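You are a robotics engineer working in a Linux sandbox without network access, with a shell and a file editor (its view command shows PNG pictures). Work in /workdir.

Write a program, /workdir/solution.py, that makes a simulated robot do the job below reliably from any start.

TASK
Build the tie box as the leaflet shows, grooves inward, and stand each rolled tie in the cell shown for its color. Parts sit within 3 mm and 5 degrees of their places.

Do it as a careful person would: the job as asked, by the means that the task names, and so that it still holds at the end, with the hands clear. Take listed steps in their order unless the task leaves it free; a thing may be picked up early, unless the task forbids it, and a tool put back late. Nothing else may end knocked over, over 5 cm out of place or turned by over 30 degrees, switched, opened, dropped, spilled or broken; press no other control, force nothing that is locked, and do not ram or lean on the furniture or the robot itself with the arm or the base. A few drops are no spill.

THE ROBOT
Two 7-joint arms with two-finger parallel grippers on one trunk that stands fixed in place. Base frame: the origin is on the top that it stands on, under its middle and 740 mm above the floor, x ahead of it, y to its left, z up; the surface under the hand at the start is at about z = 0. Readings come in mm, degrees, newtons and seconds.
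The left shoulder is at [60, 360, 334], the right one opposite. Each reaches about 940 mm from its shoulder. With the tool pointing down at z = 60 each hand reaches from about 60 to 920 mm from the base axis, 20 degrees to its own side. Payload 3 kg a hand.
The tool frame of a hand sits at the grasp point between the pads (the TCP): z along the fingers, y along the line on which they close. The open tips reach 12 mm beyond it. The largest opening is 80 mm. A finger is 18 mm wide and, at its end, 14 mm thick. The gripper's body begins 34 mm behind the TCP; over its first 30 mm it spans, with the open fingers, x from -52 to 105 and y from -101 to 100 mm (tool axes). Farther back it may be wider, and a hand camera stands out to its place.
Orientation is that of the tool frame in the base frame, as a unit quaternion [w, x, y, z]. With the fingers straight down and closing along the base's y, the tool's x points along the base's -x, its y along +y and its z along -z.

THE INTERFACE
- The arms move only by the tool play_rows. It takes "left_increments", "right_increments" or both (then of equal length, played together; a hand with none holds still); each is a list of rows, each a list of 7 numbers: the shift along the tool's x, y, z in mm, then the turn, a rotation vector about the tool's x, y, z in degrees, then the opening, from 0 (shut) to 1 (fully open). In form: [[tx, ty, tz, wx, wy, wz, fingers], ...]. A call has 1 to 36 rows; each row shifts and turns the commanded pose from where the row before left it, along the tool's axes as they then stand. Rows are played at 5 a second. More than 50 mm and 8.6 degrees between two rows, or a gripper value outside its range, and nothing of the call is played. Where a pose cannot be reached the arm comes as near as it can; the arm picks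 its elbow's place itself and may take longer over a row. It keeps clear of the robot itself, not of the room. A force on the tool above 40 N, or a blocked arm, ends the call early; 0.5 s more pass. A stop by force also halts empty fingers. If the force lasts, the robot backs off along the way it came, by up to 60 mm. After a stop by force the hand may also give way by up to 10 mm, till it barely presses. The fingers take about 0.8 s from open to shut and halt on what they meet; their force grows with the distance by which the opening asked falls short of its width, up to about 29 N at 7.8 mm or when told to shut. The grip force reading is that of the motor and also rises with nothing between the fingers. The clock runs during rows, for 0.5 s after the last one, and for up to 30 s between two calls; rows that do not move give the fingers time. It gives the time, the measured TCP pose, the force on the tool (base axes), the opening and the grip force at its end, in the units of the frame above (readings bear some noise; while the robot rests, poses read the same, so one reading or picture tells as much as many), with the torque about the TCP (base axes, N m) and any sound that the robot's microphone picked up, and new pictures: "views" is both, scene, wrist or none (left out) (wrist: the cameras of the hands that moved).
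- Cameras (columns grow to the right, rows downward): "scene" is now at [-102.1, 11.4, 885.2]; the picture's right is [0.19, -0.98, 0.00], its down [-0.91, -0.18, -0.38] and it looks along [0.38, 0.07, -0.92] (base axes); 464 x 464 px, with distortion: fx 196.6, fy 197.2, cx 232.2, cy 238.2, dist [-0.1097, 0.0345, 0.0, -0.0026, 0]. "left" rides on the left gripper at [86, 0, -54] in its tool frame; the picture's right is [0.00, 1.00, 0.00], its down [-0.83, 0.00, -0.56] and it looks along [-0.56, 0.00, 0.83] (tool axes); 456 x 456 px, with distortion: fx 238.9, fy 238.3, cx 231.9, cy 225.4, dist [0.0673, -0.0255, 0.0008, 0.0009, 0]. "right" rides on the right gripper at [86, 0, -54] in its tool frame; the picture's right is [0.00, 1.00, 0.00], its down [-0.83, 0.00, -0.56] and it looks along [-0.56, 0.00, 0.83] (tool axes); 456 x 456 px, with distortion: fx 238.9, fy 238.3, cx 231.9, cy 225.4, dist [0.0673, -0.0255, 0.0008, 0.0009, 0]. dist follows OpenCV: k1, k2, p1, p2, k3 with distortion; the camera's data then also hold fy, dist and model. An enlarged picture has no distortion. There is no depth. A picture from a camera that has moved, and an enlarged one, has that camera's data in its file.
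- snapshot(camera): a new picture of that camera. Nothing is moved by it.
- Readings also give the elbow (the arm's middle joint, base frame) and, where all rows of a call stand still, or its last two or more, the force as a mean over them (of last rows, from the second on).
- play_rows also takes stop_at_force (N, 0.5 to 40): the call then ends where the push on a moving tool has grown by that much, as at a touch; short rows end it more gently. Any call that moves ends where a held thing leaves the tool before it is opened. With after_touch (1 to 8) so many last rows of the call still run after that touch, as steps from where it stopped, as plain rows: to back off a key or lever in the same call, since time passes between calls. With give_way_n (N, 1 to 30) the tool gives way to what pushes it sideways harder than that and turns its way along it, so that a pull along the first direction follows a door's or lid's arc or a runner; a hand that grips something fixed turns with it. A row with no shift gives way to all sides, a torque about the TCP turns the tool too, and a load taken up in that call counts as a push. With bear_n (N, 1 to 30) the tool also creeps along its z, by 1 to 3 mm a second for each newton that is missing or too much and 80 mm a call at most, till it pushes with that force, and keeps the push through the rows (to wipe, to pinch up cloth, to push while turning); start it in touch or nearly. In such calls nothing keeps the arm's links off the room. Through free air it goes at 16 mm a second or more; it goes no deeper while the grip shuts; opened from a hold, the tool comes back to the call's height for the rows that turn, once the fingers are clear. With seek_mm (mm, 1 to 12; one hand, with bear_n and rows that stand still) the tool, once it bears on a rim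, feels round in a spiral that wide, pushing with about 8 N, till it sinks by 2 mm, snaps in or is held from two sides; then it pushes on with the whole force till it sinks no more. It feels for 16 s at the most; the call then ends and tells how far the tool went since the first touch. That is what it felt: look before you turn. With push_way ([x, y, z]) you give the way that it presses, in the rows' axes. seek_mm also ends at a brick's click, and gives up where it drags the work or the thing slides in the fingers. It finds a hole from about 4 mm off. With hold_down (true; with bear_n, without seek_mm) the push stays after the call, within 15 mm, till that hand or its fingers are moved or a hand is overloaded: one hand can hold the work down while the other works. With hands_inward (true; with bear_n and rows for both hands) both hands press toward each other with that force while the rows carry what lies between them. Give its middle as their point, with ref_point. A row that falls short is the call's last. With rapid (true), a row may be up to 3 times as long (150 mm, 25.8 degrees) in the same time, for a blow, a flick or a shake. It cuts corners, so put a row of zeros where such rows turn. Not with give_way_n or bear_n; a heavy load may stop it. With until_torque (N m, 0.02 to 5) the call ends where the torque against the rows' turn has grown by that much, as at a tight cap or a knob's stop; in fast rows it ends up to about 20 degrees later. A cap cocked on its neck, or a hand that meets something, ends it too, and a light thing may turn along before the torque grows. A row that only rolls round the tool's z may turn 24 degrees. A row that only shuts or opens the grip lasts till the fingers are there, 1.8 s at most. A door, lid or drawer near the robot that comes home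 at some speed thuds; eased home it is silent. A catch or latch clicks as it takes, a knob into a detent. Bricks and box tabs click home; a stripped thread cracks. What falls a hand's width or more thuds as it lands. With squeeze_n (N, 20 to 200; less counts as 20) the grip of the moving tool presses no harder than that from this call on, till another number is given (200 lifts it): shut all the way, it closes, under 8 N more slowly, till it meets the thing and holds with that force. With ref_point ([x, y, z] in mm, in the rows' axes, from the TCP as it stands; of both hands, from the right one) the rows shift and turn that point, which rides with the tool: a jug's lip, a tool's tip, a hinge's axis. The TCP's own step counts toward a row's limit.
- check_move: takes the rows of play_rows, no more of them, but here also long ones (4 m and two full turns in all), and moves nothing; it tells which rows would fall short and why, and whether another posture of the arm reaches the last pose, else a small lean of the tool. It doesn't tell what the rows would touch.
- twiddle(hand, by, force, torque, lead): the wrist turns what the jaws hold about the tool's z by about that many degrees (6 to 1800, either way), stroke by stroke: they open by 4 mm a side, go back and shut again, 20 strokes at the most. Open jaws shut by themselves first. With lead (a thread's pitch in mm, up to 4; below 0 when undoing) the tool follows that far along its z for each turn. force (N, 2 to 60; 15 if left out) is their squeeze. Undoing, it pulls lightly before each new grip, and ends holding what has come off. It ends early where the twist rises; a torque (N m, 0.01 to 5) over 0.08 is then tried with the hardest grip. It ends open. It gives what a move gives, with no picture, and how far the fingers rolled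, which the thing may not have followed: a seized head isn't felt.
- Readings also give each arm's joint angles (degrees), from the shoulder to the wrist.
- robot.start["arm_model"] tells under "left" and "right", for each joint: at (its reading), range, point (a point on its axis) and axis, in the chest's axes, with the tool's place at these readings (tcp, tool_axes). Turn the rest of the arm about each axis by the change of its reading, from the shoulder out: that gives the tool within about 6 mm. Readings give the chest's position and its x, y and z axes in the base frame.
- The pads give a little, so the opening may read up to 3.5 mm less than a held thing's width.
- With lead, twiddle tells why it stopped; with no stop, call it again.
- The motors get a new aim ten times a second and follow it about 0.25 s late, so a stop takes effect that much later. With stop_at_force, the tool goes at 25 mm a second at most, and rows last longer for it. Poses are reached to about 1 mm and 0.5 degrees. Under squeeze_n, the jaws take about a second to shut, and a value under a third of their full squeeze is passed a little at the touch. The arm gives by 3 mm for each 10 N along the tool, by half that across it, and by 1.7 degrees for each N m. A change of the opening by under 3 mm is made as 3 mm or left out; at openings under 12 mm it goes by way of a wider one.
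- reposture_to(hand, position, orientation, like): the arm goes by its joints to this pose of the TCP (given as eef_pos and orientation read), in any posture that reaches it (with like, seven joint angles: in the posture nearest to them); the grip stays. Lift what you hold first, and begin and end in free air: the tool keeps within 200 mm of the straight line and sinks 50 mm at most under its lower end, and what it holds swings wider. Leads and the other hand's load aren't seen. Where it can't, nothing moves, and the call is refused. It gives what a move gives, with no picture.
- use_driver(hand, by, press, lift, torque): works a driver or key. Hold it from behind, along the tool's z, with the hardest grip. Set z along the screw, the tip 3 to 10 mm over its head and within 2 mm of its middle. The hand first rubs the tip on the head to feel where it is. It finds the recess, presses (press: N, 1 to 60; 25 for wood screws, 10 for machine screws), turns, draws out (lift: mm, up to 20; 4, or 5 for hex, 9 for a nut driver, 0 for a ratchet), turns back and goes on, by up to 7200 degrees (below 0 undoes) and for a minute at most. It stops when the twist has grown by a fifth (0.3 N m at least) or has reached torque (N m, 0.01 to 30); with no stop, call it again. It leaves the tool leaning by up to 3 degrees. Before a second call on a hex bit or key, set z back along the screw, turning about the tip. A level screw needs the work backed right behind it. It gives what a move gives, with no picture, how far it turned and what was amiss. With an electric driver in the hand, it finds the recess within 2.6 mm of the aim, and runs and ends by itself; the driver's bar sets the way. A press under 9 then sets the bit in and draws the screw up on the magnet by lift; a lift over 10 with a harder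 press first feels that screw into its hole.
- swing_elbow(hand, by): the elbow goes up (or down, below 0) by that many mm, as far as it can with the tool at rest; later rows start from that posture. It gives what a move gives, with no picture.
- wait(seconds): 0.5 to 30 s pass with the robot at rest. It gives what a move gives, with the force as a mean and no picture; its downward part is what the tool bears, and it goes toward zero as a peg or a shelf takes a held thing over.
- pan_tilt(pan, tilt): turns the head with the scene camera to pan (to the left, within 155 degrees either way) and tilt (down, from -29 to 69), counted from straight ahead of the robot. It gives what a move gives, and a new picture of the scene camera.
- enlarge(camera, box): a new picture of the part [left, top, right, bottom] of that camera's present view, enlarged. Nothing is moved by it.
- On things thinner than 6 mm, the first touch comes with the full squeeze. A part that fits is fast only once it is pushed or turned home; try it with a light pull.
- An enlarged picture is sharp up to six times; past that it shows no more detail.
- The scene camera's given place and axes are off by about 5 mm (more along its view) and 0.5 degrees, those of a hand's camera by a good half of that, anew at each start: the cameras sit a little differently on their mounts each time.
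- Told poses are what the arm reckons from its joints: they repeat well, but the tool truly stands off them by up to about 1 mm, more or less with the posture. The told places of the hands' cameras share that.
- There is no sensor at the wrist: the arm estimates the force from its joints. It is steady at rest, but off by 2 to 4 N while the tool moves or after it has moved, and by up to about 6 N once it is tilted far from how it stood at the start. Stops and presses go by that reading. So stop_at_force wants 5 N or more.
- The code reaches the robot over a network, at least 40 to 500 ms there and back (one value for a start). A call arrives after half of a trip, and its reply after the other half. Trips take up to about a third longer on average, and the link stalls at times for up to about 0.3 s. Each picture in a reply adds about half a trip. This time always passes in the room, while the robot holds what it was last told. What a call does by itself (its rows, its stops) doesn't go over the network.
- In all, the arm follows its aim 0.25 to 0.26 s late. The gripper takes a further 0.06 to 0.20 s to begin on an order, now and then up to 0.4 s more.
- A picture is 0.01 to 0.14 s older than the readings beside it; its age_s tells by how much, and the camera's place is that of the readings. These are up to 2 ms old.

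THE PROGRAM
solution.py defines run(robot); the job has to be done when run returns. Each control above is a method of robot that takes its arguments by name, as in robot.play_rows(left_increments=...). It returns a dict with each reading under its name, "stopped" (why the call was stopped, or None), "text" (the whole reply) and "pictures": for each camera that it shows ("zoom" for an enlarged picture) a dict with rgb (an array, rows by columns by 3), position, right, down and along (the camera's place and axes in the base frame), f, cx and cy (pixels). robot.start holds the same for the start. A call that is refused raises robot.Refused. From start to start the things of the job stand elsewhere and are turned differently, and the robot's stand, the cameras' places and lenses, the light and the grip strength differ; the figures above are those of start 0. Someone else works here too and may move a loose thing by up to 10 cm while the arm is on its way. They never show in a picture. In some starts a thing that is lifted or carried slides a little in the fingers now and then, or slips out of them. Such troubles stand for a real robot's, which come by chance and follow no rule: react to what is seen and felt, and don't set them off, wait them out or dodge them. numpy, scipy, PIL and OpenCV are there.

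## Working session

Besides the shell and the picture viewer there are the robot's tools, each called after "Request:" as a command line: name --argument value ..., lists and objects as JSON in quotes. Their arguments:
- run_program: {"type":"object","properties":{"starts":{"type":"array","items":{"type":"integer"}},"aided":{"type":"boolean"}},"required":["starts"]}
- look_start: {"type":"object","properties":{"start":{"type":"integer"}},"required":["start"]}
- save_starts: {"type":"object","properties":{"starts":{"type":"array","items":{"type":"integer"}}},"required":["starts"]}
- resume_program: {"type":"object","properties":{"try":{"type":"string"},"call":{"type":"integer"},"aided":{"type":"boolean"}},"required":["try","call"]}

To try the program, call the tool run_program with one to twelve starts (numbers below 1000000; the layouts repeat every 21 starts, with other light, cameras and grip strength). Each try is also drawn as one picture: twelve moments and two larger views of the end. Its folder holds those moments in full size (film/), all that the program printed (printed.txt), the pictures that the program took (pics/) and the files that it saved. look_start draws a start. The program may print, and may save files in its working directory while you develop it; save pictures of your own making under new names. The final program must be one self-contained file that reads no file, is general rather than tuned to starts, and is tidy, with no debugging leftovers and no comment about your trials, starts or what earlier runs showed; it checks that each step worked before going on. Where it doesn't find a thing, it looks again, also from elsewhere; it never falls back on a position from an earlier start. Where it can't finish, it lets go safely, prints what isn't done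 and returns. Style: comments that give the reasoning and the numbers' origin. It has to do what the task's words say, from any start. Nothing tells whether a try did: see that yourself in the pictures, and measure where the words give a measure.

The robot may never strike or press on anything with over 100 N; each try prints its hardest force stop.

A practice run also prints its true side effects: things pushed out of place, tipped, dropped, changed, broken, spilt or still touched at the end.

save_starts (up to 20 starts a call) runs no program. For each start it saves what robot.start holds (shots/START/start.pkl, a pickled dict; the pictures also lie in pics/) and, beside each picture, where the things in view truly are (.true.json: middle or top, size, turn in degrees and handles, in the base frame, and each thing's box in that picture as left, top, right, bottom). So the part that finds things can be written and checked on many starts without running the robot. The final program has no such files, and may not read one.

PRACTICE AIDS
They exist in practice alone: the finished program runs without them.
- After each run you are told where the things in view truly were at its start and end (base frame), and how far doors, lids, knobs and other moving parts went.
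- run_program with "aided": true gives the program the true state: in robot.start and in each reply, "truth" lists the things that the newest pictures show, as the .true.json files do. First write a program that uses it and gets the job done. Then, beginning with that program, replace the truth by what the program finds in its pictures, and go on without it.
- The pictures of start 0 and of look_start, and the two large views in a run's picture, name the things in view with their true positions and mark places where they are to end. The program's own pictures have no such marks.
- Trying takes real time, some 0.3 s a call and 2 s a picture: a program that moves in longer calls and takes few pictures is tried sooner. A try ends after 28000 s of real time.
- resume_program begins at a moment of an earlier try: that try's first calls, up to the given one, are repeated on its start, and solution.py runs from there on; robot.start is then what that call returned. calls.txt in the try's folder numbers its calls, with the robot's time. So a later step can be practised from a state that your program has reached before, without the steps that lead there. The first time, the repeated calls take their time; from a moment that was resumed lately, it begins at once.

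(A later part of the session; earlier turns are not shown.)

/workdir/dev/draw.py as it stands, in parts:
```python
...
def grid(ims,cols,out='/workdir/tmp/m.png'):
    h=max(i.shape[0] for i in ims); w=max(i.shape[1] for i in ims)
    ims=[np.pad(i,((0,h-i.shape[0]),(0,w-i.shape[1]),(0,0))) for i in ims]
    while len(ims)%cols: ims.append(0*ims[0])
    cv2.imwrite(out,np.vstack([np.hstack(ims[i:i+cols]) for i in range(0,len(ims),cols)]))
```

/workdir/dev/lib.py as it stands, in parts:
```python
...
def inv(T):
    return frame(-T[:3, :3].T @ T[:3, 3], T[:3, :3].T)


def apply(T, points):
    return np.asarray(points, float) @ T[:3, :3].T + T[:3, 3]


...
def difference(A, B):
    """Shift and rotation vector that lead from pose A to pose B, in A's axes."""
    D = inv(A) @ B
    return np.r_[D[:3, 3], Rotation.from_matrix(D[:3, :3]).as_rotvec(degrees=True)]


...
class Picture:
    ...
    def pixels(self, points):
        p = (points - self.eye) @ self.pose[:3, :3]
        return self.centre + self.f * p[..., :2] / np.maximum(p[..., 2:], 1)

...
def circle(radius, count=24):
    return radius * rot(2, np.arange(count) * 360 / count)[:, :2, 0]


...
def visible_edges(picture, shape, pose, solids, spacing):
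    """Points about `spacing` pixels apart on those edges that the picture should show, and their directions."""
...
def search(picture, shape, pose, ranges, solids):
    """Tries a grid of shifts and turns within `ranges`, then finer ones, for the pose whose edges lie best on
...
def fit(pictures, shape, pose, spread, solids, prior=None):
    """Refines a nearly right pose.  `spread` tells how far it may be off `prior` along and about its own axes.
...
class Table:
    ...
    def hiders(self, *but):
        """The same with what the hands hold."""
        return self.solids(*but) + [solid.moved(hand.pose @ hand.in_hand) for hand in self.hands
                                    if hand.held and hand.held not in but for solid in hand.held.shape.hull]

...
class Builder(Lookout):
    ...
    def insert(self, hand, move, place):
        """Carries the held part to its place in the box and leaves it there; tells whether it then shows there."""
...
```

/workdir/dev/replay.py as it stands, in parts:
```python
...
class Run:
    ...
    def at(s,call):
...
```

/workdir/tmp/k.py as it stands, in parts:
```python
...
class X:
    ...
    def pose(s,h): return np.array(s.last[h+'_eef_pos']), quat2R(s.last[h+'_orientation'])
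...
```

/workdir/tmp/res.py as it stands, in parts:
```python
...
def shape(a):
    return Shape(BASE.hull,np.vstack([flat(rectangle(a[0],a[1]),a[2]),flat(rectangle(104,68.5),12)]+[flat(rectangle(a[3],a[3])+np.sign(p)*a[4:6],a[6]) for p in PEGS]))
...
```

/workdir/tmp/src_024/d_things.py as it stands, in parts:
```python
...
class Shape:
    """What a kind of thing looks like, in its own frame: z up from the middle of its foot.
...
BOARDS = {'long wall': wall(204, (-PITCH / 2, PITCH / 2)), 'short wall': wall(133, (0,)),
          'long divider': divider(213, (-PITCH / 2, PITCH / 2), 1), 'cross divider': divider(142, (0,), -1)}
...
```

View /workdir/tmp/m.png

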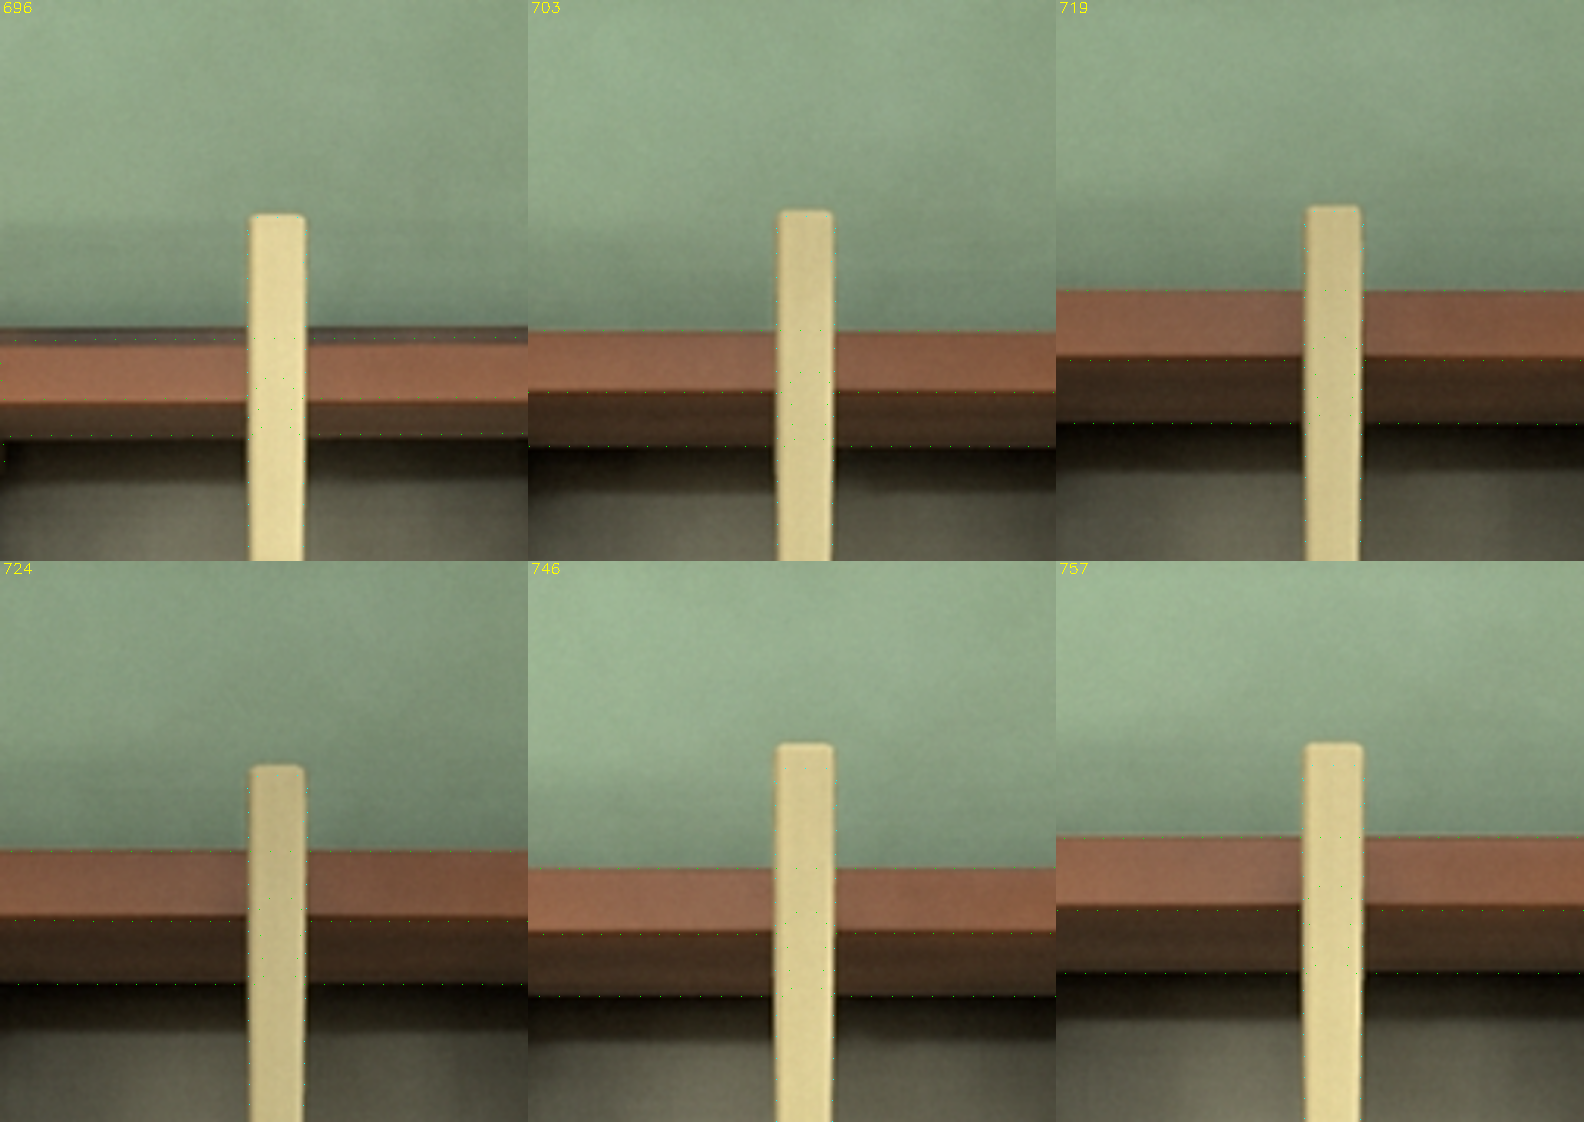

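```bash
cd /workdir
grep -n "def together" -A12 src/d_things.py; cat > tmp/stub.py <<'E'
import sys; sys.path.insert(0,'dev')
from replay import *
def stub(shape,way,n=6):
    e=shape.edges[(way*shape.edges[...,0]>shape.half[0]-1).any(1)].copy()
    e[...,0]=way*np.maximum(way*e[...,0],shape.half[0]-n); return Shape(shape.hull,e)
for run in sys.argv[1:]:
    r=Run(run); last=None; n=0; line=''
    for c,d in r.st.items():
        hs=[(x,g) for x,g in zip(d['hands'],d['gripped']) if x[3] in BOARDS]
        if len(hs)!=1: last=None; continue
        x,g=hs[0]
        j,h,p=r.at(c)
        if h is None or not h.held or p.f>260: continue
        if last is None:
            last=g; n=0; print(line); end=h.held.shape.half[0]-abs(inv(g)[0,3])
            line='%s %d %s end %3.0f lean %3.0f'%(run[9:],c,h.held.name[:7],end,np.degrees(np.arcsin(abs(g[0,2]))))
        n+=1
        if n>3: continue
        T=h.pose@last; so=j.hiders(h.held); way=np.sign(apply(inv(T),p.eye)[0]); sh=stub(h.held.shape,way)
        T1=fit([p],h.held.shape,T,(0,.3,0,.1,0,.1),so)[0]
        sc,T2=search(p,sh,T1,(5,0,0,0,0,0),so)
        T3,share,length=fit([p],sh,T2,(1,0,0,0,0,0),so)
        line+=' | %5.2f %3.0f %.2f %3d'%(way*difference(T,T3)[0],sc,share,length)
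    print(line)
E
(OMP_NUM_THREADS=1 python tmp/stub.py 022_start22 022_start26 022_start27 022_start29 > tmp/o1.txt 2>&1 & OMP_NUM_THREADS=1 python tmp/stub.py 022_start31 022_start32 022_start34 022_start35 > tmp/o2.txt 2>&1; wait); cat tmp/o1.txt tmp/o2.txt
```

```text
162:def together(things, origin):
163-    """One shape for things that stand together, in the frame `origin`."""
164-    parts = [(thing.shape, inv(origin) @ thing.pose) for thing in things]
165-    return Shape([solid.moved(T) for shape, T in parts for solid in shape.hull],
166-                 np.vstack([apply(T, shape.edges) for shape, T in parts]),
167-                 [(colour, weight / len(parts), apply(T, points)) for shape, T in parts for colour, weight, points in shape.marks],
168-                 [solid.moved(T) for shape, T in parts for solid in shape.blocks], range(-180, 180, 4))

22 223 long wa end  72 lean  10 |  0.09  96 0.95 140 |  0.16  92 0.89 128 |  0.15  99 0.73 108
22 260 long wa end 100 lean  30 |  0.10  62 0.96  96 |  0.16  62 1.00 100 |  0.33  61 0.92  92
22 306 short w end  47 lean   0 | -0.57  89 0.74 156 |  0.22  98 0.86 148 |  0.22 102 0.91 156
22 348 short w end  44 lean  10 | -0.60 151 0.87 192 |  0.21 151 0.96 204 |  0.27 155 0.98 208
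22 384 long di end  99 lean  30 |  0.24  94 0.68  92 |  0.34  93 0.85 116 |  0.54  94 0.82 112
22 429 cross d end  42 lean  30 |  0.72  89 0.81 116 |  0.81  93 0.72 104 |  0.88  92 0.61  88
22 476 cross d end  42 lean  30 |  1.32 115 1.00 144 |  1.78 112 1.00 144 |  1.94 112 0.97 140

26 227 long wa end  86 lean   0 | -0.13  79 0.74 128 | -5.02  71 0.41  92 | -5.00  75 0.37  88
26 276 long wa end  86 lean   0 |  0.11 142 0.86 168 |  0.12 131 0.78 152 |  0.11 139 0.84 164
26 326 short w end  47 lean   0 | -0.56  90 0.86 152 | -0.53 106 0.89 156 | -0.53  97 0.77 136
26 370 short w end  47 lean   0 |  0.06 119 0.88 172 |  0.09 124 0.76 148 |  0.09 115 0.82 160
26 405 long di end  86 lean   0 |  0.69 118 0.95 144 |  0.68 120 0.92 140 |  0.69 121 0.95 144
26 454 cross d end  44 lean   0 |  0.31 161 0.80 212 |  0.15 183 0.98 232 |  0.16 185 1.00 236
26 499 cross d end  55 lean   0 | -0.46 113 0.79 120 | -0.37 110 0.84 128 | -0.55 110 0.84 128

27 232 long wa end  86 lean  20 | -0.45  72 1.00  88 | -0.44  76 1.00  88 | -0.39  73 1.00  88
27 272 long wa end 100 lean  30 | -0.38  67 0.86  72 |  0.32  59 0.71  60 | -0.37  61 0.81  68
27 357 short w end  57 lean  20 | -0.59  55 0.89  96 |  0.03  58 0.81  84 | -0.02  58 0.88  92
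27 403 short w end  58 lean  20 |  0.19  59 0.92  92 |  0.21  47 0.84  84 |  0.32  48 0.76  76
27 445 long di end 100 lean  30 |  0.26  79 1.00  88 |  0.43  79 1.00  88 |  0.47  79 1.00  88
27 487 cross d end  44 lean  30 |  0.10  47 1.00  68 |  0.66  45 1.00  68 |  1.01  44 1.00  68
27 530 cross d end  42 lean  30 |  0.19  69 0.96  88 |  0.39  72 1.00  92 |  0.55  71 1.00  92

29 240 long wa end  86 lean   0 |  0.44 125 0.81 156 | -0.10 114 0.96 184 | -0.12 120 0.96 184
29 288 long wa end  72 lean  10 | -0.05 199 0.62 216 | -0.26 225 0.85 296 | -0.25 214 0.83 292
29 324 short w end  47 lean  10 | -0.11  68 0.89 100 | -0.13  74 0.96 108 | -0.14  64 0.93 104
29 355 short w end  44 lean  30 | -0.04  41 0.95  76 |  0.13  36 0.95  76 | -0.09  41 0.80  64
29 398 long di end  86 lean  20 |  0.39  77 0.95  80 |  0.52  70 0.67  56 |  0.61  69 0.67  56
29 497 long di end  86 lean   0 |  0.27 124 0.86 124 |  0.25 123 0.86 124 |  0.23 123 0.89 128
29 542 cross d end  44 lean  30 |  0.67  52 1.00  64 |  0.89  50 1.00  64 |  1.17  54 1.00  64
29 624 cross d end  44 lean  20 |  1.28  91 1.00 116 |  0.54  91 0.88 104 |  0.84  92 0.97 112

31 225 long wa end  86 lean  10 | -0.08  90 0.94 116 | -0.11  82 0.97 120 | -0.11  84 0.94 116
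31 258 long wa end  99 lean  30 |  0.21  73 1.00  84 |  0.19  75 1.00  84 |  0.19  75 1.00  84
31 295 short w end  61 lean  10 | -0.13  82 0.89 128 | -0.06  79 0.78 112 | -0.09  69 0.94 136
31 339 short w end  47 lean  10 | -0.15  73 0.71  88 | -0.18  70 0.77  96 | -0.19  69 0.77  96
31 371 long di end  86 lean  30 |  0.22  69 1.00  80 |  0.32  67 0.95  76 |  0.36  67 0.95  76
31 405 cross d end  43 lean  30 |  0.29  54 1.00  68 |  0.36  54 1.00  68 |  0.38  54 1.00  68
31 484 cross d end  56 lean   0 |  0.36 125 0.95 152 |  0.35 125 0.90 144 |  0.35 134 0.93 148
31 525 cross d end  44 lean  30 |  1.66  54 0.78  56 |  1.35  54 0.83  60 |  2.23  55 0.78  56
31 611 cross d end  56 lean   0 | -0.04 118 0.90 144 | -0.03 124 0.88 140 | -0.04 119 0.88 140

32 270 long wa end  86 lean  20 |  1.26  84 0.97 124 |  0.48  94 0.94 120 |  0.48  94 1.00 128
32 411 long wa end  85 lean   0 |  0.37 116 0.90 172 |  0.33 116 0.96 184 |  0.41 127 0.85 164
32 454 long wa end  72 lean  20 |  0.26  66 1.00  96 |  0.24  69 1.00  96 |  0.28  70 0.96  92
32 496 short w end  44 lean  30 |  0.21  51 0.88  88 |  0.25  50 0.72  72 |  0.24  50 0.80  80
32 550 short w end  33 lean  30 | -0.13  97 0.97 136 | -0.14 102 0.97 136 | -0.15 100 0.94 132
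32 594 long di end  86 lean  30 |  0.27  83 0.64  64 |  0.39  78 0.64  64 |  0.46  77 0.72  72

34 211 long wa end 100 lean  30 | -5.00  37 0.52  44 |  0.11  41 0.76  64 |  0.18  41 0.90  76
34 261 long wa end  73 lean  10 | -0.58  76 0.82 108 | -0.49  84 0.85 112 | -0.51  81 0.91 120
34 317 short w end  47 lean   0 | -0.29  81 0.61  92 | -0.22  85 0.61  92 | -0.21  89 0.61  92
34 367 short w end  46 lean  10 |  0.30  63 0.76  88 |  0.29  68 0.79  92 |  0.28  61 0.62  72
34 405 long di end  86 lean  30 |  0.49  74 0.95  76 |  0.63  73 0.95  76 |  0.73  67 0.95  76
34 445 cross d end  44 lean   0 |  0.41 141 0.81 200 |  0.41 146 0.77 192 |  0.57 145 0.81 200
34 562 cross d end  56 lean   0 |  0.28 115 0.81 152 |  0.20 120 0.98 184 |  0.24 118 0.94 176
34 603 cross d end  44 lean   0 | -0.25 173 0.91 220 | -0.35 172 0.72 196 | -0.26 182 0.88 212

35 224 long wa end  86 lean  10 | -0.65  92 0.97 120 | -0.63  88 0.97 120 | -0.64  98 0.97 120
35 258 long wa end  86 lean  30 | -0.70  74 1.00  88 | -0.68  79 1.00  88 | -0.68  78 1.00  88
35 292 short w end  61 lean  10 | -0.10  78 0.89 132 | -0.09  68 0.95 140 | -0.09  73 0.81 120
35 340 short w end  58 lean  20 |  1.94  53 0.74  80 |  0.26  41 0.90 104 |  0.25  51 0.90 104
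35 407 long di end  86 lean  30 | -0.26  99 1.00 116 |  0.02  99 1.00 116 |  0.02 100 1.00 116
35 450 cross d end  44 lean  30 |  0.38  58 0.95  76 |  0.42  56 0.85  68 |  0.52  62 0.95  76
35 566 cross d end  57 lean   0 | -0.08 135 0.95 168 | -0.10 141 0.95 168 | -0.10 145 0.95 168
35 603 cross d end  42 lean  30 |  0.44  90 0.57  80 |  0.70  88 0.60  84 |  0.87  87 0.60  84
```

```bash
cd /workdir && awk '/^#48[0-9] |^#49[0-9] |^#50[0-9] /,0' runs/022_start27/log.txt | head -42 | cut -c1-120 | grep -v box; OMP_NUM_THREADS=1 python - <<'E'
import sys; sys.path.insert(0,'dev')
from replay import *
ims=[]
for run,c0 in (('022_start27',487),('022_start22',476)):
  r=Run(run); cs=[c for c in r.st if c>=c0][:4]
  for c in cs:
    j,h,p=r.at(c); a=cv2.resize(np.clip(p.rgb[150:456,180:280,::-1]*1.3,0,255).astype(np.uint8),None,fx=2.2,fy=2.2,interpolation=cv2.INTER_CUBIC)
    if c==c0: g=h.gripped
    T=h.pose@g
    pts,_=visible_edges(p,h.held.shape,T,[],6)
    for u,v in (p.pixels(apply(T,pts))-(180,150)+.5)*2.2-.5: cv2.circle(a,(int(round(u)),int(round(v))),1,(255,0,0),-1)
    cv2.putText(a,str(c),(2,12),0,.5,(0,255,255)); ims.append(a)
grid(ims,8)
E
```

```text
#480 t730 rows l 2 [252.2 446.6  48.3] F [-2.3  2.1  1.3] w 5.0 left joints allow a turn about the tool's z of: [200.0, 
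gripped 5.0 [ 0.57 -0.12 -0.02 -0.05 -0.15 -0.06] [-2.3  2.1  1.3]
#481 t732 rows l 4 [252.5 446.8 108.2] F [-0.9  1.4 -1.2] w 5.0 left joints allow a turn about the tool's z of: [210.0, 
#482 t733 rep l [253. 447. 160.] [-16. -22.  -4. 169.  -8.  64.  -6.]  
#483 t735 rep l [306. 348. 160.] [  3. -16.  -2. 163.   3.  62.   6.]  
#484 t736 rep l [310. 218. 160.] [ 28. -11.  -5. 158.  14.  60.  17.]  
#485 t738 rep l [310. 218. 130.] [ 36.  -6. -14. 158.  15.  55.  16.]  
#487 pic left [0, 0, 456, 456]
  load 0.97 276 [ 0.04 -0.18  0.03  0.   -0.08 -0.  ] 
#488 t742 rows l 4 [312.5 216.8 118.5] F [-1.3  0.5  0.2] w 5.0 left joints allow a turn about the tool's z of: [220.0, 
  hover [0.14 0.25 0.13]
#489 t743 rows l 4 [312.4 216.9 118.8] F [-0.6  1.2  0.9] w 5.0 left joints allow a turn about the tool's z of: [220.0, 
  hover [0.03 0.36 0.42]
#490 t745 rows l 4 [312.4 216.9 118.6] F [-0.1  2.9  2.4] w 5.0 left joints allow a turn about the tool's z of: [220.0, 
  hover [0.04 0.36 0.22]
#491 t746 rows l 4 [312.1 216.5 118.7] F [0.7 0.6 0.9] w 5.0 left joints allow a turn about the tool's z of: [220.0, -10
#492 pic left [0, 0, 456, 456]
  load 0.91 272 [ 0.02 -0.18  0.02  0.02  0.9  -0.02] 
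  hover [-1.28 -0.17 -1.11]
#493 t749 rows l 4 [312.6 216.5 117.8] F [ 0.4  1.2 -0.1] w 5.0 left joints allow a turn about the tool's z of: [220.0, 
  hover [ 0.13 -0.3  -0.16]
#494 t750 rows l 4 [311.7 216.4 117.9] F [-0.6  3.4  0.9] w 5.0 left joints allow a turn about the tool's z of: [220.0, 
  hover [-0.78 -0.33 -0.13]
#495 t752 rows l 4 [313.  216.6 117.7] F [-0.7  1.8  0.7] w 5.0 left joints allow a turn about the tool's z of: [220.0, 
#496 pic left [0, 0, 456, 456]
  load 1.00 292 [ 0.03 -0.17  0.03  0.01  1.31 -0.02] 
  hover [ 0.13 -0.41 -0.8 ]
#497 t754 rows l 4 [313.2 216.6 117.7] F [-0.4  0.7  0.8] w 5.0 left joints allow a turn about the tool's z of: [220.0, 
  hover [ 0.28 -0.28 -0.84]
#498 t756 rows l 4 [312.5 216.4 117.8] F [-1.  -0.3 -0.2] w 5.0 left joints allow a turn about the tool's z of: [220.0, 
  hover [-0.44 -0.42 -0.8 ]
#499 t757 rows l 4 [312.2 217.1 118.1] F [-0.8  0.3  2.5] w 5.0 left joints allow a turn about the tool's z of: [220.0, 
#500 pic left [0, 0, 456, 456]
  load 0.96 280 [ 0.04 -0.17  0.04  0.01  1.28 -0.02] 
  hover [-0.2  -0.33  0.24]
#501 t760 rows l 4 [312.4 217.2 118.3] F [-1.9  1.1  0.1] w 5.0 left joints allow a turn about the tool's z of: [220.0, 
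  hover [0.12 1.05 0.49]
#502 t761 rows l 4 [312.  217.5 118.5] F [-0.8  1.4 -0.6] w 5.0 left joints allow a turn about the tool's z of: [220.0, 
```

View /workdir/tmp/m.png

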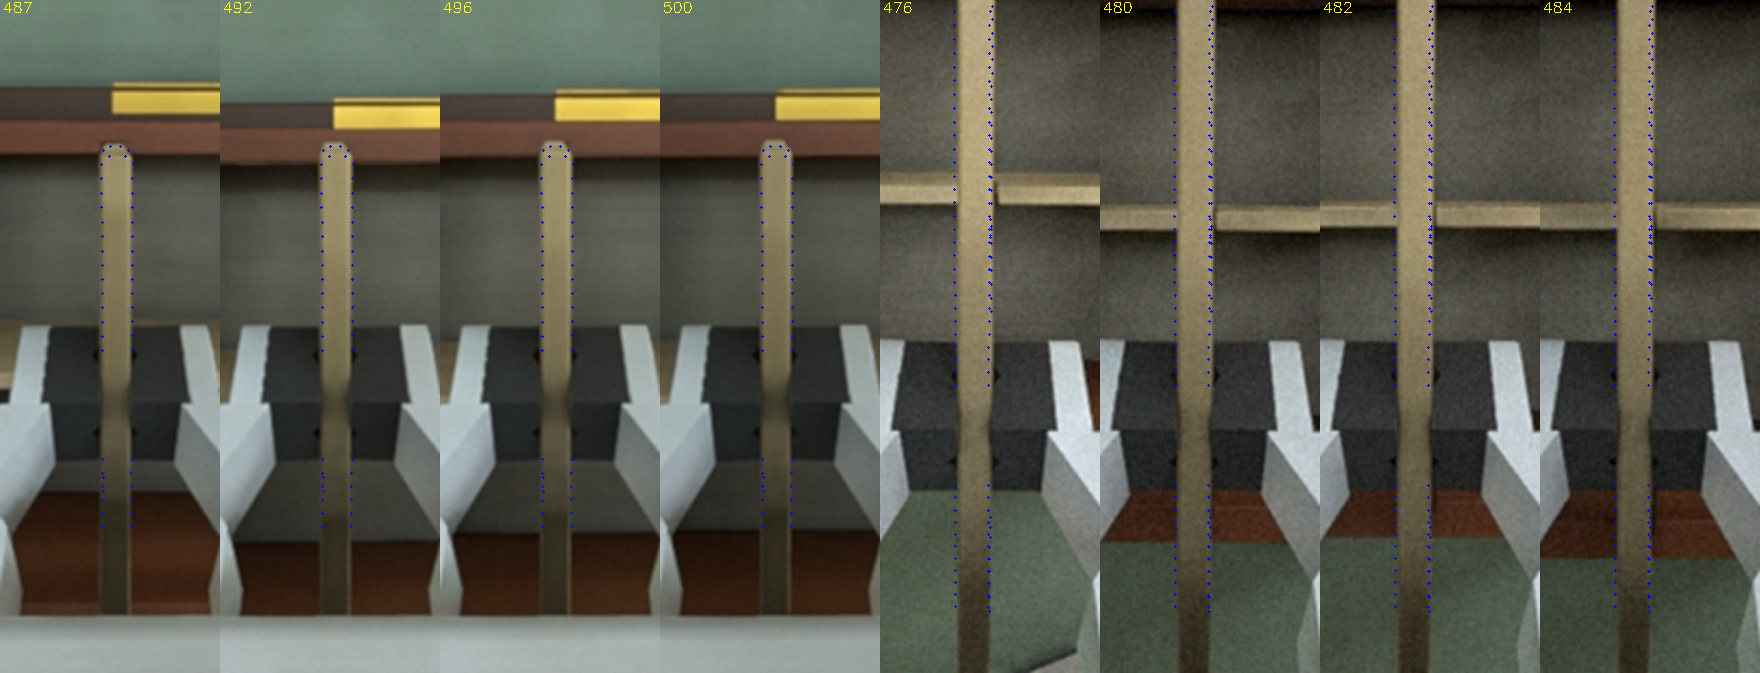

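```bash
cd /workdir && grep -n "def hand_solids" -B12 -A26 src/b_arm.py | cut -c1-190; cat src/i_job.py | sed -n 1,135p
```

```text
# ---------------------------------------------------------------------------------------------- making room

STANDING = [np.eye(3)]


def lying(shape):
    """The quarter turns that lay a part on its side."""
    return [rot(axis, angle) for axis in ((0,) if shape.long else (0, 1)) for angle in (90, -90)]


class Mover(Builder):
    """Moves things on the table: out of the hands' way, or back on their feet."""

    def free_poses(self, shape, turns):
        """Poses on the bare table after one of these turns, at six spots with room, in easy reach of both arms if that can be."""
        spots, yaws = lattice(range(200, 600, 20), range(-560, 561, 20), [15]), np.arange(0, 360, 30)
        points = spots[:, None, None] + rot(2, yaws)[:, None, :, 0] * np.linspace(-1, 1, 7)[:, None] * shape.half[0] * shape.long
        bare = CELL * cv2.distanceTransform(self.bare.astype(np.uint8), cv2.DIST_L2, 3)
        room = np.min([solid.distance(points) for solid in self.solids() + self.kept_free]
                      + [Picture.sample(bare, (points[..., 1::-1] - GRID[0, 0, ::-1]) / CELL)], 0).min(-1)
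        shoulders = np.array([norm(spots[:, :2] - hand.arm.shoulder[:2]) for hand in self.hands])
        merit = np.minimum(room.max(1), 95) - .1 * np.abs(shoulders - 470).min(0) - .03 * shoulders.max(0)
        merit[(room.max(1) < 45) | (norm(spots[:, :2]) < 230) | (shoulders.min(0) < 270)] = -np.inf
        poses = []
        for _ in range(6):
            best = merit.argmax()
            poses += [upright(*spots[best, :2], 0, yaw) @ shape.resting(R)
                      for yaw in yaws[(room[best] >= 45) & np.isfinite(merit[best])] for R in turns]
            merit[norm(spots - spots[best]) < 70] = -np.inf
        return poses

    def ways_to_rest(self, hand, shape, grip, poses, but=()):
        """Yields how the hand can leave a part at these poses: (cost, posture, tool pose above, the part's pose)."""
        space = self.space(hand, span(shape, grip) + LET_GO, but)
        for pose in poses:
            way = space.way_down(raised(pose, 3) @ grip, 60)
            if way[1] is not None:
                yield *way, pose

    def set_down(self, hand, goal=None):
        """Stands the held part on the table, so that it can be carried on to `goal` well, or lays it where it can be stood up."""
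        def cost_of_going_on(pose):
            there = Thing(thing.name, shape, pose)
            return self.plan_lift(there).cost if there.fallen else 0 if goal is None else self.plan(there, [goal])[0].cost

        thing, shape, grip = hand.held, hand.held.shape, inv(hand.gripped)
        for turns in STANDING, lying(shape):
            ways = sorted(self.ways_to_rest(hand, shape, grip, self.free_poses(shape, turns)), key=lambda way: way[0])
            if ways:
                break
        else:
            raise Trouble(f'no room to put the {thing.name} down')
        _, posture, above, pose = min(ways[:24:2], key=lambda way: way[0] + min(cost_of_going_on(way[3]), 1e3))
        log('===== set down', thing.name, hand.name, pose[:2, 3], yaw_of(pose), 'tilt %.0f' % tilt_of(pose))  #D
        self.travel(hand, posture)
        lift = (above - pose @ grip)[:3, 3]
        if not shape.round:
            self.find_load(hand, self.shoot(hand), 6) or self.find_load(hand, self.shoot(hand), 15)
        grasp = pose @ inv(hand.in_hand)
        hand.move(raised(grasp, 14), stop_at_force=12)
        hand.move(raised(grasp, -6), step=2, stop_at_force=8)
        log('down', (hand.pose @ hand.in_hand - pose)[:3, 3], hand.force)  #D
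        self.let_go(hand, frame((hand.pose - grasp)[:3, 3] * (1, 1, 0)) @ pose, lift)
        self.confirm(hand, thing)

    def plan_handover(self, giver):
        """How the other hand can take a board by its faces from one that holds it by its edges.

        Both lean toward each other.  Returns the giver's posture, the taker's grip, and its posture and pose before it closes in.
        """
        taker, shape, held = self.other(giver), giver.held.shape, inv(giver.gripped)
        along = held[0, 3] - np.copysign(HANDS_APART, held[0, 3])
        grips = turned(frame((along, 0, shape.height - 10), FINGERS_DOWN), (0, 180))
        space, options = self.space(giver, giver.width, load=load_spheres(shape, giver.gripped)), []
        for x, z, yaw, roll in itertools.product((350, 450, 550), (180, 270), range(0, 360, 30), (30, 45, 60)):
            pose = frame((x, 0, z), rot(2, yaw) @ rot(0, -roll * np.sign(held[1, 2])))
            if space.hand_gap(pose @ held) > 30:
                options += [(cost + z / 10 + abs(roll - 45) / 2, q, pose) for cost, q in space.best_postures(pose @ held, 1)]
        best = np.inf, None
        for cost, q, pose in sorted(options, key=lambda option: option[0]):
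            for grip in grips * int(cost + 30 < best[0]):
                more, *way = self.space(taker, HANDOVER_OPENING, other=giver.spheres(q)).way_down(pose @ grip, 40)
                best = min(best, (cost + more, q, grip, *way), key=lambda option: option[0])
        if best[1] is None:
            raise Trouble(f'cannot hand the {giver.held.name} over')
        log('===== hand over', giver.name, round(best[0]), best[1], best[3], best[4][:3, 3])  #D
        return best[1:]

    def hand_over(self, giver):
        """Passes a board that is held by its edges, and so cannot be stood up, to the other hand."""
        taker, thing, shape = self.other(giver), giver.held, giver.held.shape
        q, grip, posture, _ = self.plan_handover(giver)
        self.travel(giver, q)
        self.find_load(giver, self.shoot(giver), 6)
        taker.grip(HANDOVER_OPENING)
        self.go(taker, posture)
        pictures, pose = [self.shoot(hand) for hand in self.hands], giver.pose @ giver.in_hand
        pose, share, length = fit(pictures, shape, pose, (2, 2, 2, 1, 1, 3), [])
        log('  handed %.2f %d' % (share, length), difference(giver.pose @ giver.in_hand, pose))  #D
        if share < .5 or not self.close_on(taker, pose @ grip @ frame((0, 0, -50)), pose @ grip, shape.thickness):
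            raise Trouble(f'the {taker.name} hand does not get hold of the {thing.name}')
        giver.held = None
        taker.hold(thing, between_pads(shape, inv(taker.pose) @ pose), shape.thickness)
        giver.grip(giver.span + 14)
        giver.move(giver.aim @ frame((0, 0, -45)))
        return taker

    def plan_lift(self, thing, but=()):
        """The best way to take a part in order to stand it on the table, or else to lay it there."""
        shape, best = thing.shape, Move()
        space_for = functools.cache(lambda hand, width: self.space(hand, width, [thing, *but]))
        standing = functools.cache(lambda: self.free_poses(shape, STANDING))
        for (cost, grip), hand in itertools.product(sorted(grips(shape) + rescue_grips(shape), key=lambda grip: grip[0]), self.hands):
            if cost + 5 < best.cost:
                more, *way, source = best_way(space_for(hand, round(opening(shape, grip))), shape, thing.pose, grip)
                if cost + more < best.cost and not shape.long and not any(self.ways_to_rest(hand, shape, grip, standing(), [thing])):
                    more += 150
                if cost + more < best.cost:
                    best = Move(cost + more, hand, grip, source, pick=way)
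        return best

    def plan_shove(self, thing, but=(), anyhow=False):
        """How to push a part along one of its own axes, with the shut fingers: to where a hand can take it, or `anyhow`.

        Returns the hand (or None), the tool pose behind the part, the way down to it, and the shift.
        """
        shape, middle, space = thing.shape, thing.pose @ thing.shape.middle, self.space(self.hands[0], 0, [thing, *but])
        inner = lattice(*[np.linspace(2 - half, half - 2, int(half / 4) + 2) for half in shape.half])
        inner = inner[shape.hull[0].distance(apply(shape.middle, inner)) < -1.9]

        def depth(pose):    # of the part in other things
            return -space.gap(apply(pose @ shape.middle, inner), np.zeros(len(inner)), space.things + space.body)
```

```bash
cd /workdir && cat src/b_arm.py
```

```text
# ---------------------------------------------------------------------------------------------- the arms

# Link lengths as robot.start["arm_model"] gives them; the left arm is the mirror image of the right one.
UPPER_ARM = np.array([82.5, 0, 316])
FOREARM = np.array([-82.5, 0, 384])
WRIST_TO_TCP = np.array([-88., 0, 207])
FINGERS_DOWN = np.diag([-1., 1, -1])

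# The links as spheres (x, y, z, radius), sized from side views of one arm taken by the other hand's camera.
# Each entry: the joint whose axes they turn with, the point they hang from, the spheres.
LINKS = [
    (0, 'shoulder', [(0, y, 0, 60) for y in (-65, 0, 65)] + [(0, y, -70, 56) for y in (-30, 30)]),
    (2, 'shoulder', [(0, 0, 75, 66), (0, 0, 140, 58), (0, 0, 200, 58), (35, 0, 260, 70)]),
    (3, 'elbow', [(0, -55, 0, 58), (0, 55, 0, 58), (-45, 0, 45, 68), (-82, 0, 105, 58), (-82, 0, 165, 56)]),
    (4, 'wrist', [(0, 45, -165, 44), (0, 72, -110, 40), (0, 78, -55, 42), (0, 68, 0, 50)]),
    (5, 'wrist', [(0, -5, 0, 52), (-45, 0, 15, 48), (-88, 0, -48, 44), (-88, 0, 0, 46), (-88, 0, 45, 46)]),
]
LINK_RADII = np.array([sphere[3] for _, _, spheres in LINKS for sphere in spheres], float)
# The robot stops its arms short of each other; by these spheres it keeps 27 mm, and 48 mm beside the forearm.
BERTHS = np.array([15] * 15 + [36] * 3 + [15] * 5)
SHOULDER_SPHERES = slice(0, 5)
INNER_SPHERES = slice(0, 9)        # shoulder and upper arm, which the folded wrist and the hand can meet
OUTER_SPHERES = slice(14, None)    # from the middle of the forearm to the wrist
GRIPPER = np.array(
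    [(0, 0, -135, 46), (0, -70, -125, 26), (0, 70, -125, 26)]                                   # flange, knob, cable
    + [(0, y, z, 22) for y in np.linspace(-80, 80, 7) for z in (-56, -88)]                      # body
    + [(-43, -9, -52, 10), (-43, 9, -52, 10), (-40, 0, -68, 17)]                                # box on its back
    + [(93, 0, -63, 18), (65, 0, -77, 9), (42, 0, -86, 9)], float)                              # camera and stalk


def hand_spheres(width):
    """The gripper with its fingers at that opening, in the tool frame."""
    finger = [(3, 7, 5, 7), (-3, 7, 5, 7), (0, 8, -3, 8), (0, 14, -14, 9), (0, 17, -26, 10)]
    return np.vstack([GRIPPER, [(x, side * (width / 2 + y), z, r) for x, y, z, r in finger for side in (-1, 1)]])


def hand_blocks(width):
    """What of the gripper can hide things from its own camera, in the tool frame."""
    blocks = [block((-23, 23), (-103, 103), (-110, -33))]
    for side in (-1, 1):
        for half, y0, y1, z0, z1 in (9.5, 0, 15, -6, 12), (10.5, 4, 20, -14, -5), (11.5, 9, 26, -34, -14):
            blocks.append(block((-half, half), (side * (width / 2 + y0), side * (width / 2 + y1)), (z0, z1)))
    return blocks


class Arm:
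    """Kinematics of one arm.  Postures are arrays of seven joint angles, or stacks of them."""

    def __init__(self, name, start):
        model = start['arm_model'][name]
        self.side = 1 if name == 'left' else -1
        self.mirror = np.array([1, -self.side, 1])
        self.shoulder = np.array(start['chest position']) + model['point'][0]
        self.limits = np.array(model['range'])
        self.refused = np.zeros((0, 7))    # postures that the robot would not take, or to which no way was found

    def chain(self, q):
        R, axes = np.eye(3), []
        for joint in range(7):
            R = R @ rot(1 if joint % 2 else 2, q[..., joint])
            axes.append(R)
        elbow = axes[2] @ UPPER_ARM
        return axes, {'shoulder': 0 * elbow, 'elbow': elbow, 'wrist': elbow + axes[3] @ FOREARM}

    def tool(self, q):
        axes, points = self.chain(q)
        T = np.zeros(q.shape[:-1] + (4, 4))
        T[..., :3, :3] = axes[6] * self.mirror * self.mirror[:, None]
        T[..., :3, 3] = self.shoulder + (points['wrist'] + axes[5] @ WRIST_TO_TCP) * self.mirror
        T[..., 3, 3] = 1
        return T

    def link_centres(self, q):
        axes, points = self.chain(q)
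        centres = [points[origin][..., None, :] + np.array(spheres, float)[:, :3] @ np.swapaxes(axes[joint], -1, -2)
                   for joint, origin, spheres in LINKS]
        return self.shoulder + np.concatenate(centres, -2) * self.mirror

    def slack(self, q):
        """How far each joint is from the nearer end of its range."""
        return np.minimum(q - self.limits[:, 0], self.limits[:, 1] - q)

    def postures(self, T, step=3):
        """All postures that put the tool at T, one set for every `step` degrees of the last joint.

        That joint fixes the wrist's place; the distance from the shoulder then gives the elbow's bend,
        and the direction of the shoulder as the wrist sees it gives the two other wrist joints.
        """
        q7 = np.arange(*self.limits[6], step)
        R6 = T[:3, :3] * self.mirror * self.mirror[:, None] @ rot(2, -q7)
        wrist = (T[:3, 3] - self.shoulder) * self.mirror - R6 @ WRIST_TO_TCP
        a, b = norm(UPPER_ARM), norm(FOREARM)
        bent = np.arctan2(UPPER_ARM[0], UPPER_ARM[2]) - np.arctan2(FOREARM[0], FOREARM[2])
        found = []
        with np.errstate(invalid='ignore'):
            q4 = np.degrees(np.arccos((norm(wrist) ** 2 - a * a - b * b) / (2 * a * b)) + bent)
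            v = UPPER_ARM @ rot(1, q4) + FOREARM
            u = np.einsum('nji,nj->ni', R6, wrist)
            sine = -u[:, 1] / v[:, 0]
            for cosine in np.sqrt(1 - sine ** 2), -np.sqrt(1 - sine ** 2):
                q5 = np.degrees(np.arctan2(sine, cosine))
                q6 = (np.degrees(np.arctan2(v[:, 0] * cosine, v[:, 2]) - np.arctan2(u[:, 0], u[:, 2])) + 90) % 360 - 90
                R3 = R6 @ rot(1, -q6) @ rot(2, -q5) @ rot(1, -q4)
                for s in (1, -1):
                    q1 = np.degrees(np.arctan2(s * R3[:, 1, 2], s * R3[:, 0, 2]))
                    q2 = s * np.degrees(np.arccos(R3[:, 2, 2]))
                    q3 = np.degrees(np.arctan2(s * R3[:, 2, 1], -s * R3[:, 2, 0]))
                    found.append(np.c_[q1, q2, q3, q4, q5, q6, q7])
            found = np.vstack(found)
            return found[self.slack(found).min(1) > 3]

    def follow(self, q, poses):
        """The postures that least joint motion gives along a line of tool poses, much as the robot picks them."""
        path = []
        for T in poses:
            for _ in range(3):
                here = self.tool(q + np.vstack([np.zeros(7), 0.01 * np.eye(7)]))
                moves = inv(here[0]) @ np.concatenate([T[None], here[1:]])
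                # 3 mm of shift count as much as one degree of turn.
                v = np.c_[moves[:, :3, 3] / 3, Rotation.from_matrix(moves[:, :3, :3]).as_rotvec(degrees=True)]
                J = v[1:].T / 0.01
                q = q + J.T @ np.linalg.solve(J @ J.T + 1e-4 * np.eye(6), v[0])
            path.append(q if norm(v[0]) < 1 else q * np.nan)

    def strain(self, q):
        """A cost that prefers the elbow up over the line from shoulder to wrist and all joints off their ends."""
        axes, points = self.chain(q)
        swing = np.degrees(np.abs(np.arcsin(axes[3][..., 2, 1])))
        flipped = np.maximum(np.abs(q[..., 2]) - 70, 0) + np.maximum(np.abs(q[..., 4]) - 70, 0)
        low = np.maximum(150 - points['elbow'][..., 2], 0)
        return 0.5 * swing + 0.5 * flipped + 0.2 * low + 3 * np.maximum(14 - self.slack(q), 0).sum(-1)

    def foot(self):
        """The arm's fixed column and its mounting plate."""
        return [solid.moved(frame((*self.shoulder[:2], 0))) for solid in (
            block((-58, 58), (-58, 58), (0, 230), 58), block((-150, 68), (-70, 70), (0, 100), 66),
            block((-160, 76), (-92, 92), (0, 20), 70))]

    def preserve(self):
        """The room round the foot that the robot keeps the other arm out of: mainly a box, with 10 mm to spare."""
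        return [solid.moved(frame((*self.shoulder[:2], 0))) for solid in (
            block((-68, 68), (-68, 68), (0, 230), 68), block((-165, 79), (-87, 87), (0, 149)),
            block((-100, 100), (-75, 75), (0, 149), 75))]

    def unlike(self, q, others):
        """Under 1 if the posture, or the tool pose that it gives, is much like one of the others."""
        if not len(others):
            return np.full(q.shape[:-1], 1e3)
        joints = np.abs(q[..., None, :6] - others[:, :6]).max(-1) / 8
        D = self.tool(q)[..., None, :3, :] - self.tool(others)[:, :3]
        tool = np.maximum(norm(D[..., 3]) / 20, np.abs(D[..., :3]).max((-1, -2)) / np.radians(25))
        return np.minimum(joints, tool).min(-1)


# The scene camera's mast: a drum, a platform on it, and a pole that leans back by 11 degrees.
MAST = [block((-48, 48), (-48, 48), (0, 60), 48), block((-36, 36), (-36, 36), (0, 88), 20),
        block((-110, 74), (-23, 23), (86, 106)),
        block((-17, 17), (-17, 17), (0, 800), 12).moved(frame((-2, 0, 104), rot(1, -11)))]

# An arm that reached over the camera's head or round the mast's back would not find its way there.
BEHIND_THE_MAST = [block((-190, -50), (-60, 60), (820, 1500)), block((-1000, -110), (-5, 5), (0, 1500))]

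ARM_GAP = 12     # least distance of the arm from anything; its spheres are good to about half of that
HAND_GAP = 1.5   # least distance of the fingers from what stands beside the thing that they take


class Space:
    """Tells how freely one arm can stand and move among the things, with what its hand holds."""

    def __init__(self, arm, things, body, other_arm, width, load=None):
        self.arm, self.things, self.body, self.other_arm = arm, things, body, other_arm
        self.hand, self.shunned = hand_spheres(width), arm.refused
        self.load = np.zeros((0, 4)) if load is None else load

    @staticmethod
    def gap(centres, radii, solids):
        gaps = np.full(centres.shape[:-2], 1e3)
        if centres.shape[-2]:
            low, high = centres.reshape(-1, 3).min(0), centres.reshape(-1, 3).max(0)
            for solid in solids:
                at = solid.pose[:3, 3]
                if norm(at - np.clip(at, low, high)) < norm(solid.half) + radii.max() + 60:
                    gaps = np.minimum(gaps, (solid.distance(centres) - radii).min(-1))
        return gaps

    @staticmethod
    def sphere_gap(centres, radii, others, other_radii):
        squares = ((centres ** 2).sum(-1)[..., None] + (others ** 2).sum(-1)[..., None, :]
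                   - 2 * centres @ np.swapaxes(others, -1, -2))
        return (np.sqrt(np.abs(squares)) - radii[:, None] - other_radii).min((-1, -2))

    def tool_spheres(self, T, with_load):
        spheres = np.vstack([self.hand, self.load]) if with_load else self.hand
        return spheres[:, :3] @ np.swapaxes(T[..., :3, :3], -1, -2) + T[..., None, :3, 3], spheres[:, 3]

    def hand_gap(self, T, with_load=True):
        """Distance of the hand at the pose or poses T from the things on the table."""
        return self.gap(*self.tool_spheres(T, with_load), self.things)

    def arm_gap(self, q):
        """Distance of the links from everything, and of the hand from the robot itself."""
        links = self.arm.link_centres(q)
        hand, hand_radii = self.tool_spheres(self.arm.tool(q), True)
        moving = slice(SHOULDER_SPHERES.stop, None)
        outer = np.concatenate([links[..., OUTER_SPHERES, :], hand], -2)
        outer_radii = np.r_[LINK_RADII[OUTER_SPHERES], hand_radii]
        whole, whole_radii = np.concatenate([links, hand], -2), np.r_[LINK_RADII + BERTHS, hand_radii + 10]
        return np.min([
            self.gap(links[..., moving, :], LINK_RADII[moving], self.things + self.body),
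            self.gap(hand, hand_radii, self.body) + 6,    # the hand's shape is known better
            self.gap(outer, outer_radii, self.arm.foot()),
            self.sphere_gap(outer, outer_radii, links[..., INNER_SPHERES, :], LINK_RADII[INNER_SPHERES]),
            self.sphere_gap(hand, hand_radii, links[..., 12:17, :], LINK_RADII[12:17]) + 10,
            self.sphere_gap(whole, whole_radii, self.other_arm[:, :3], self.other_arm[:, 3]),
            ARM_GAP + 100 * (self.arm.unlike(q, self.shunned) - 1)], axis=0)

    def best_postures(self, T, count, near=None):
        """Up to `count` clearly different, clear postures for the tool pose T, with their costs, best first."""
        q = self.arm.postures(T)
        cost = self.arm.strain(q)
        if near is not None and len(q):
            cost = cost + 0.1 * np.abs(q - near).max(1)
        order = np.argsort(cost)[:60]
        q, cost = q[order], cost[order]
        if len(q):
            gap = self.arm_gap(q)
            cost = np.where(gap > ARM_GAP, cost + 1.5 * np.maximum(35 - gap, 0), np.inf)
        chosen = []
        for i in np.argsort(cost):
            if np.isfinite(cost[i]) and len(chosen) < count and all(np.abs(q[i] - c).max() > 15 for _, c in chosen):
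                chosen.append((cost[i], q[i]))
        return chosen

    def way_down(self, T, lift):
        """How to come to the tool pose T along a line from `lift` higher up: (cost, posture there, pose there).

        The line is as steep as the pads' plane allows, or else it runs along the fingers.
        The cost is infinite if neither is possible.
        """
        if T[2, 2] > -.2 or self.hand_gap(T, with_load=False) < HAND_GAP:
            return np.inf, None, None
        steepest = (0, 0, 1) - T[2, 1] * T[:3, 1]
        for penalty, way in (0, steepest / max(steepest[2], .7)), (20, -T[:3, 2] / max(-T[2, 2], .7)):
            line = np.array([frame(way * lift * share) @ T for share in (1, .66, .33, 0)])
            gap = self.hand_gap(line, with_load=False).min()
            if gap < HAND_GAP or self.gap(*self.tool_spheres(line, False), self.body).min() + 6 < ARM_GAP:
                continue
            options = []
            for _, q in self.best_postures(line[0], 3):
                path = np.vstack([q, self.arm.follow(q, line[1:])])
                if np.isfinite(path).all() and self.arm.slack(path).min() > 3:
                    arm_gap = self.arm_gap(path).min()
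                    if arm_gap > ARM_GAP:
                        cost = self.arm.strain(path).max() + 1.5 * max(35 - arm_gap, 0) + 3 * max(10 - gap, 0)
                        options.append((cost + penalty + 60 * abs(T[2, 1]), q, line[0]))
            if options:
                return min(options, key=lambda option: option[0])
        return np.inf, None, None

    def free_line(self, a, b, arm_gap, hand_gap):
        q = np.linspace(a, b, int(np.abs(b - a).max() / 1.5) + 2)
        return all(self.hand_gap(self.arm.tool(part)).min() > hand_gap and self.arm_gap(part).min() > arm_gap
                   for part in (q[::6], q))

    def arc(self, start, goal, height, inward):
        """Postures that lead the tool round the shoulder, with its lowest point at `height` or more.

        The arc is drawn in by the share `inward` at its middle.  Points of it that the arm cannot reach are left out.
        """
        tools = self.arm.tool(np.array([start, goal]))
        centres, radii = self.tool_spheres(tools, True)
        lows = (centres[..., 2] - radii).min(1)
        a, b = (tools[:, :2, 3] - self.arm.shoulder[:2]) @ (1, 1j)
        path = [start]
        for share in np.linspace(0, 1, int(max(np.abs(goal - start).max() / 35, abs(b - a) / 140)) + 2):
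            even = start + share * (goal - start)
            T = self.arm.tool(even)
            centres, radii = self.tool_spheres(T, True)
            at = a * (b / a) ** share * (1 - inward * np.sin(np.pi * share))
            T[:2, 3] = self.arm.shoulder[:2] + (at.real, at.imag)
            T[2, 3] += max(height, np.interp(share, (0, 1), lows)) - (centres[:, 2] - radii).min()
            q = self.arm.postures(T, 1.5)
            q = q[np.argsort(norm(q - even) + norm(q - path[-1]))[:30]]
            if len(q) and norm(q[0] - even) < 90 and (0 < share < 1 or norm(T[:3, 3] - tools[:, :3, 3]).min() > 10):
                path.append(q[np.argmin(np.arange(len(q)) + 3 * np.maximum(30 - self.arm_gap(q), 0))])
        return path[1:] + [goal]

    def route(self, start, goal):
        """Postures from start to goal between which all joints can turn evenly without touching anything.

        A part is carried just high enough to clear the ties, so that it does not fall far if it slips.
        """
        ends = np.array([start, goal])
        self.shunned = self.shunned[self.arm.unlike(self.shunned, ends) > 1.3]
        room = np.array([self.arm_gap(ends).min(), self.hand_gap(self.arm.tool(ends)).min()]) - 4
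        for margins in (25, 25), (ARM_GAP, 10):
            def free(a, b):
                return self.free_line(a, b, *np.minimum(room, margins))

            if not len(self.load) and free(start, goal):
                return [goal]
            for height, inward in itertools.product((85, 115, 160, 230, 320), (0, .15, -.15, .3, -.4)):
                path = self.arc(start, goal, height, inward)
                if all(map(free, [start] + path, path)):
                    return path
            path = self.detour(start, goal, free)
            if path:
                return path
        self.arm.refused = np.vstack([self.arm.refused, goal])
        raise Trouble('no free way for the arm')

    def detour(self, start, goal, free):
        """Grows a tree of postures from either end till they meet; stepping aside means mostly going up and over.

        The first branches lead the tool straight away, since chance hardly finds the way out of a narrow place.
        """
        random = np.random.default_rng(0)
        trees = [[[start]], [[goal]]]
        for tree, way in itertools.product(trees, np.vstack([(0, 0, 1), ring(circle(1, 8), (0, .7))])):
            branch = tree[0]
            for q in self.arm.follow(branch[0], [frame(way * mm) @ self.arm.tool(branch[0]) for mm in (40, 80, 130, 190)]):
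                if not (self.arm.slack(q).min() > 3 and free(branch[-1], q)):
                    break
                branch = branch + [q]
                tree.append(branch)
        for attempt in range(1500):
            tree, other = trees[attempt % 2], trees[1 - attempt % 2]
            spread = 10 + attempt / 15
            aim = start + random.random() * (goal - start) + spread * random.normal((0, -.5, 0, -1, 0, 1.2, 0), 1)
            aim = np.clip(aim, self.arm.limits[:, 0] + 8, self.arm.limits[:, 1] - 8)
            branch = min(tree, key=lambda path: norm(path[-1] - aim))
            aim = branch[-1] + (aim - branch[-1]) * min(1, random.choice((8, 20, 45)) / np.abs(aim - branch[-1]).max())
            if not free(branch[-1], aim):
                continue
            tree.append(branch + [aim])
            meeting = min(other, key=lambda path: norm(path[-1] - aim))
            if free(aim, meeting[-1]):
                path = (tree[-1] + meeting[::-1])[::-1 if attempt % 2 else 1]
                short = [0]
                while short[-1] < len(path) - 1:
                    short.append(next(j for j in range(len(path) - 1, short[-1], -1)
                                      if j == short[-1] + 1 or free(path[short[-1]], path[j])))
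                return [path[j] for j in short[1:]]
        return None
```

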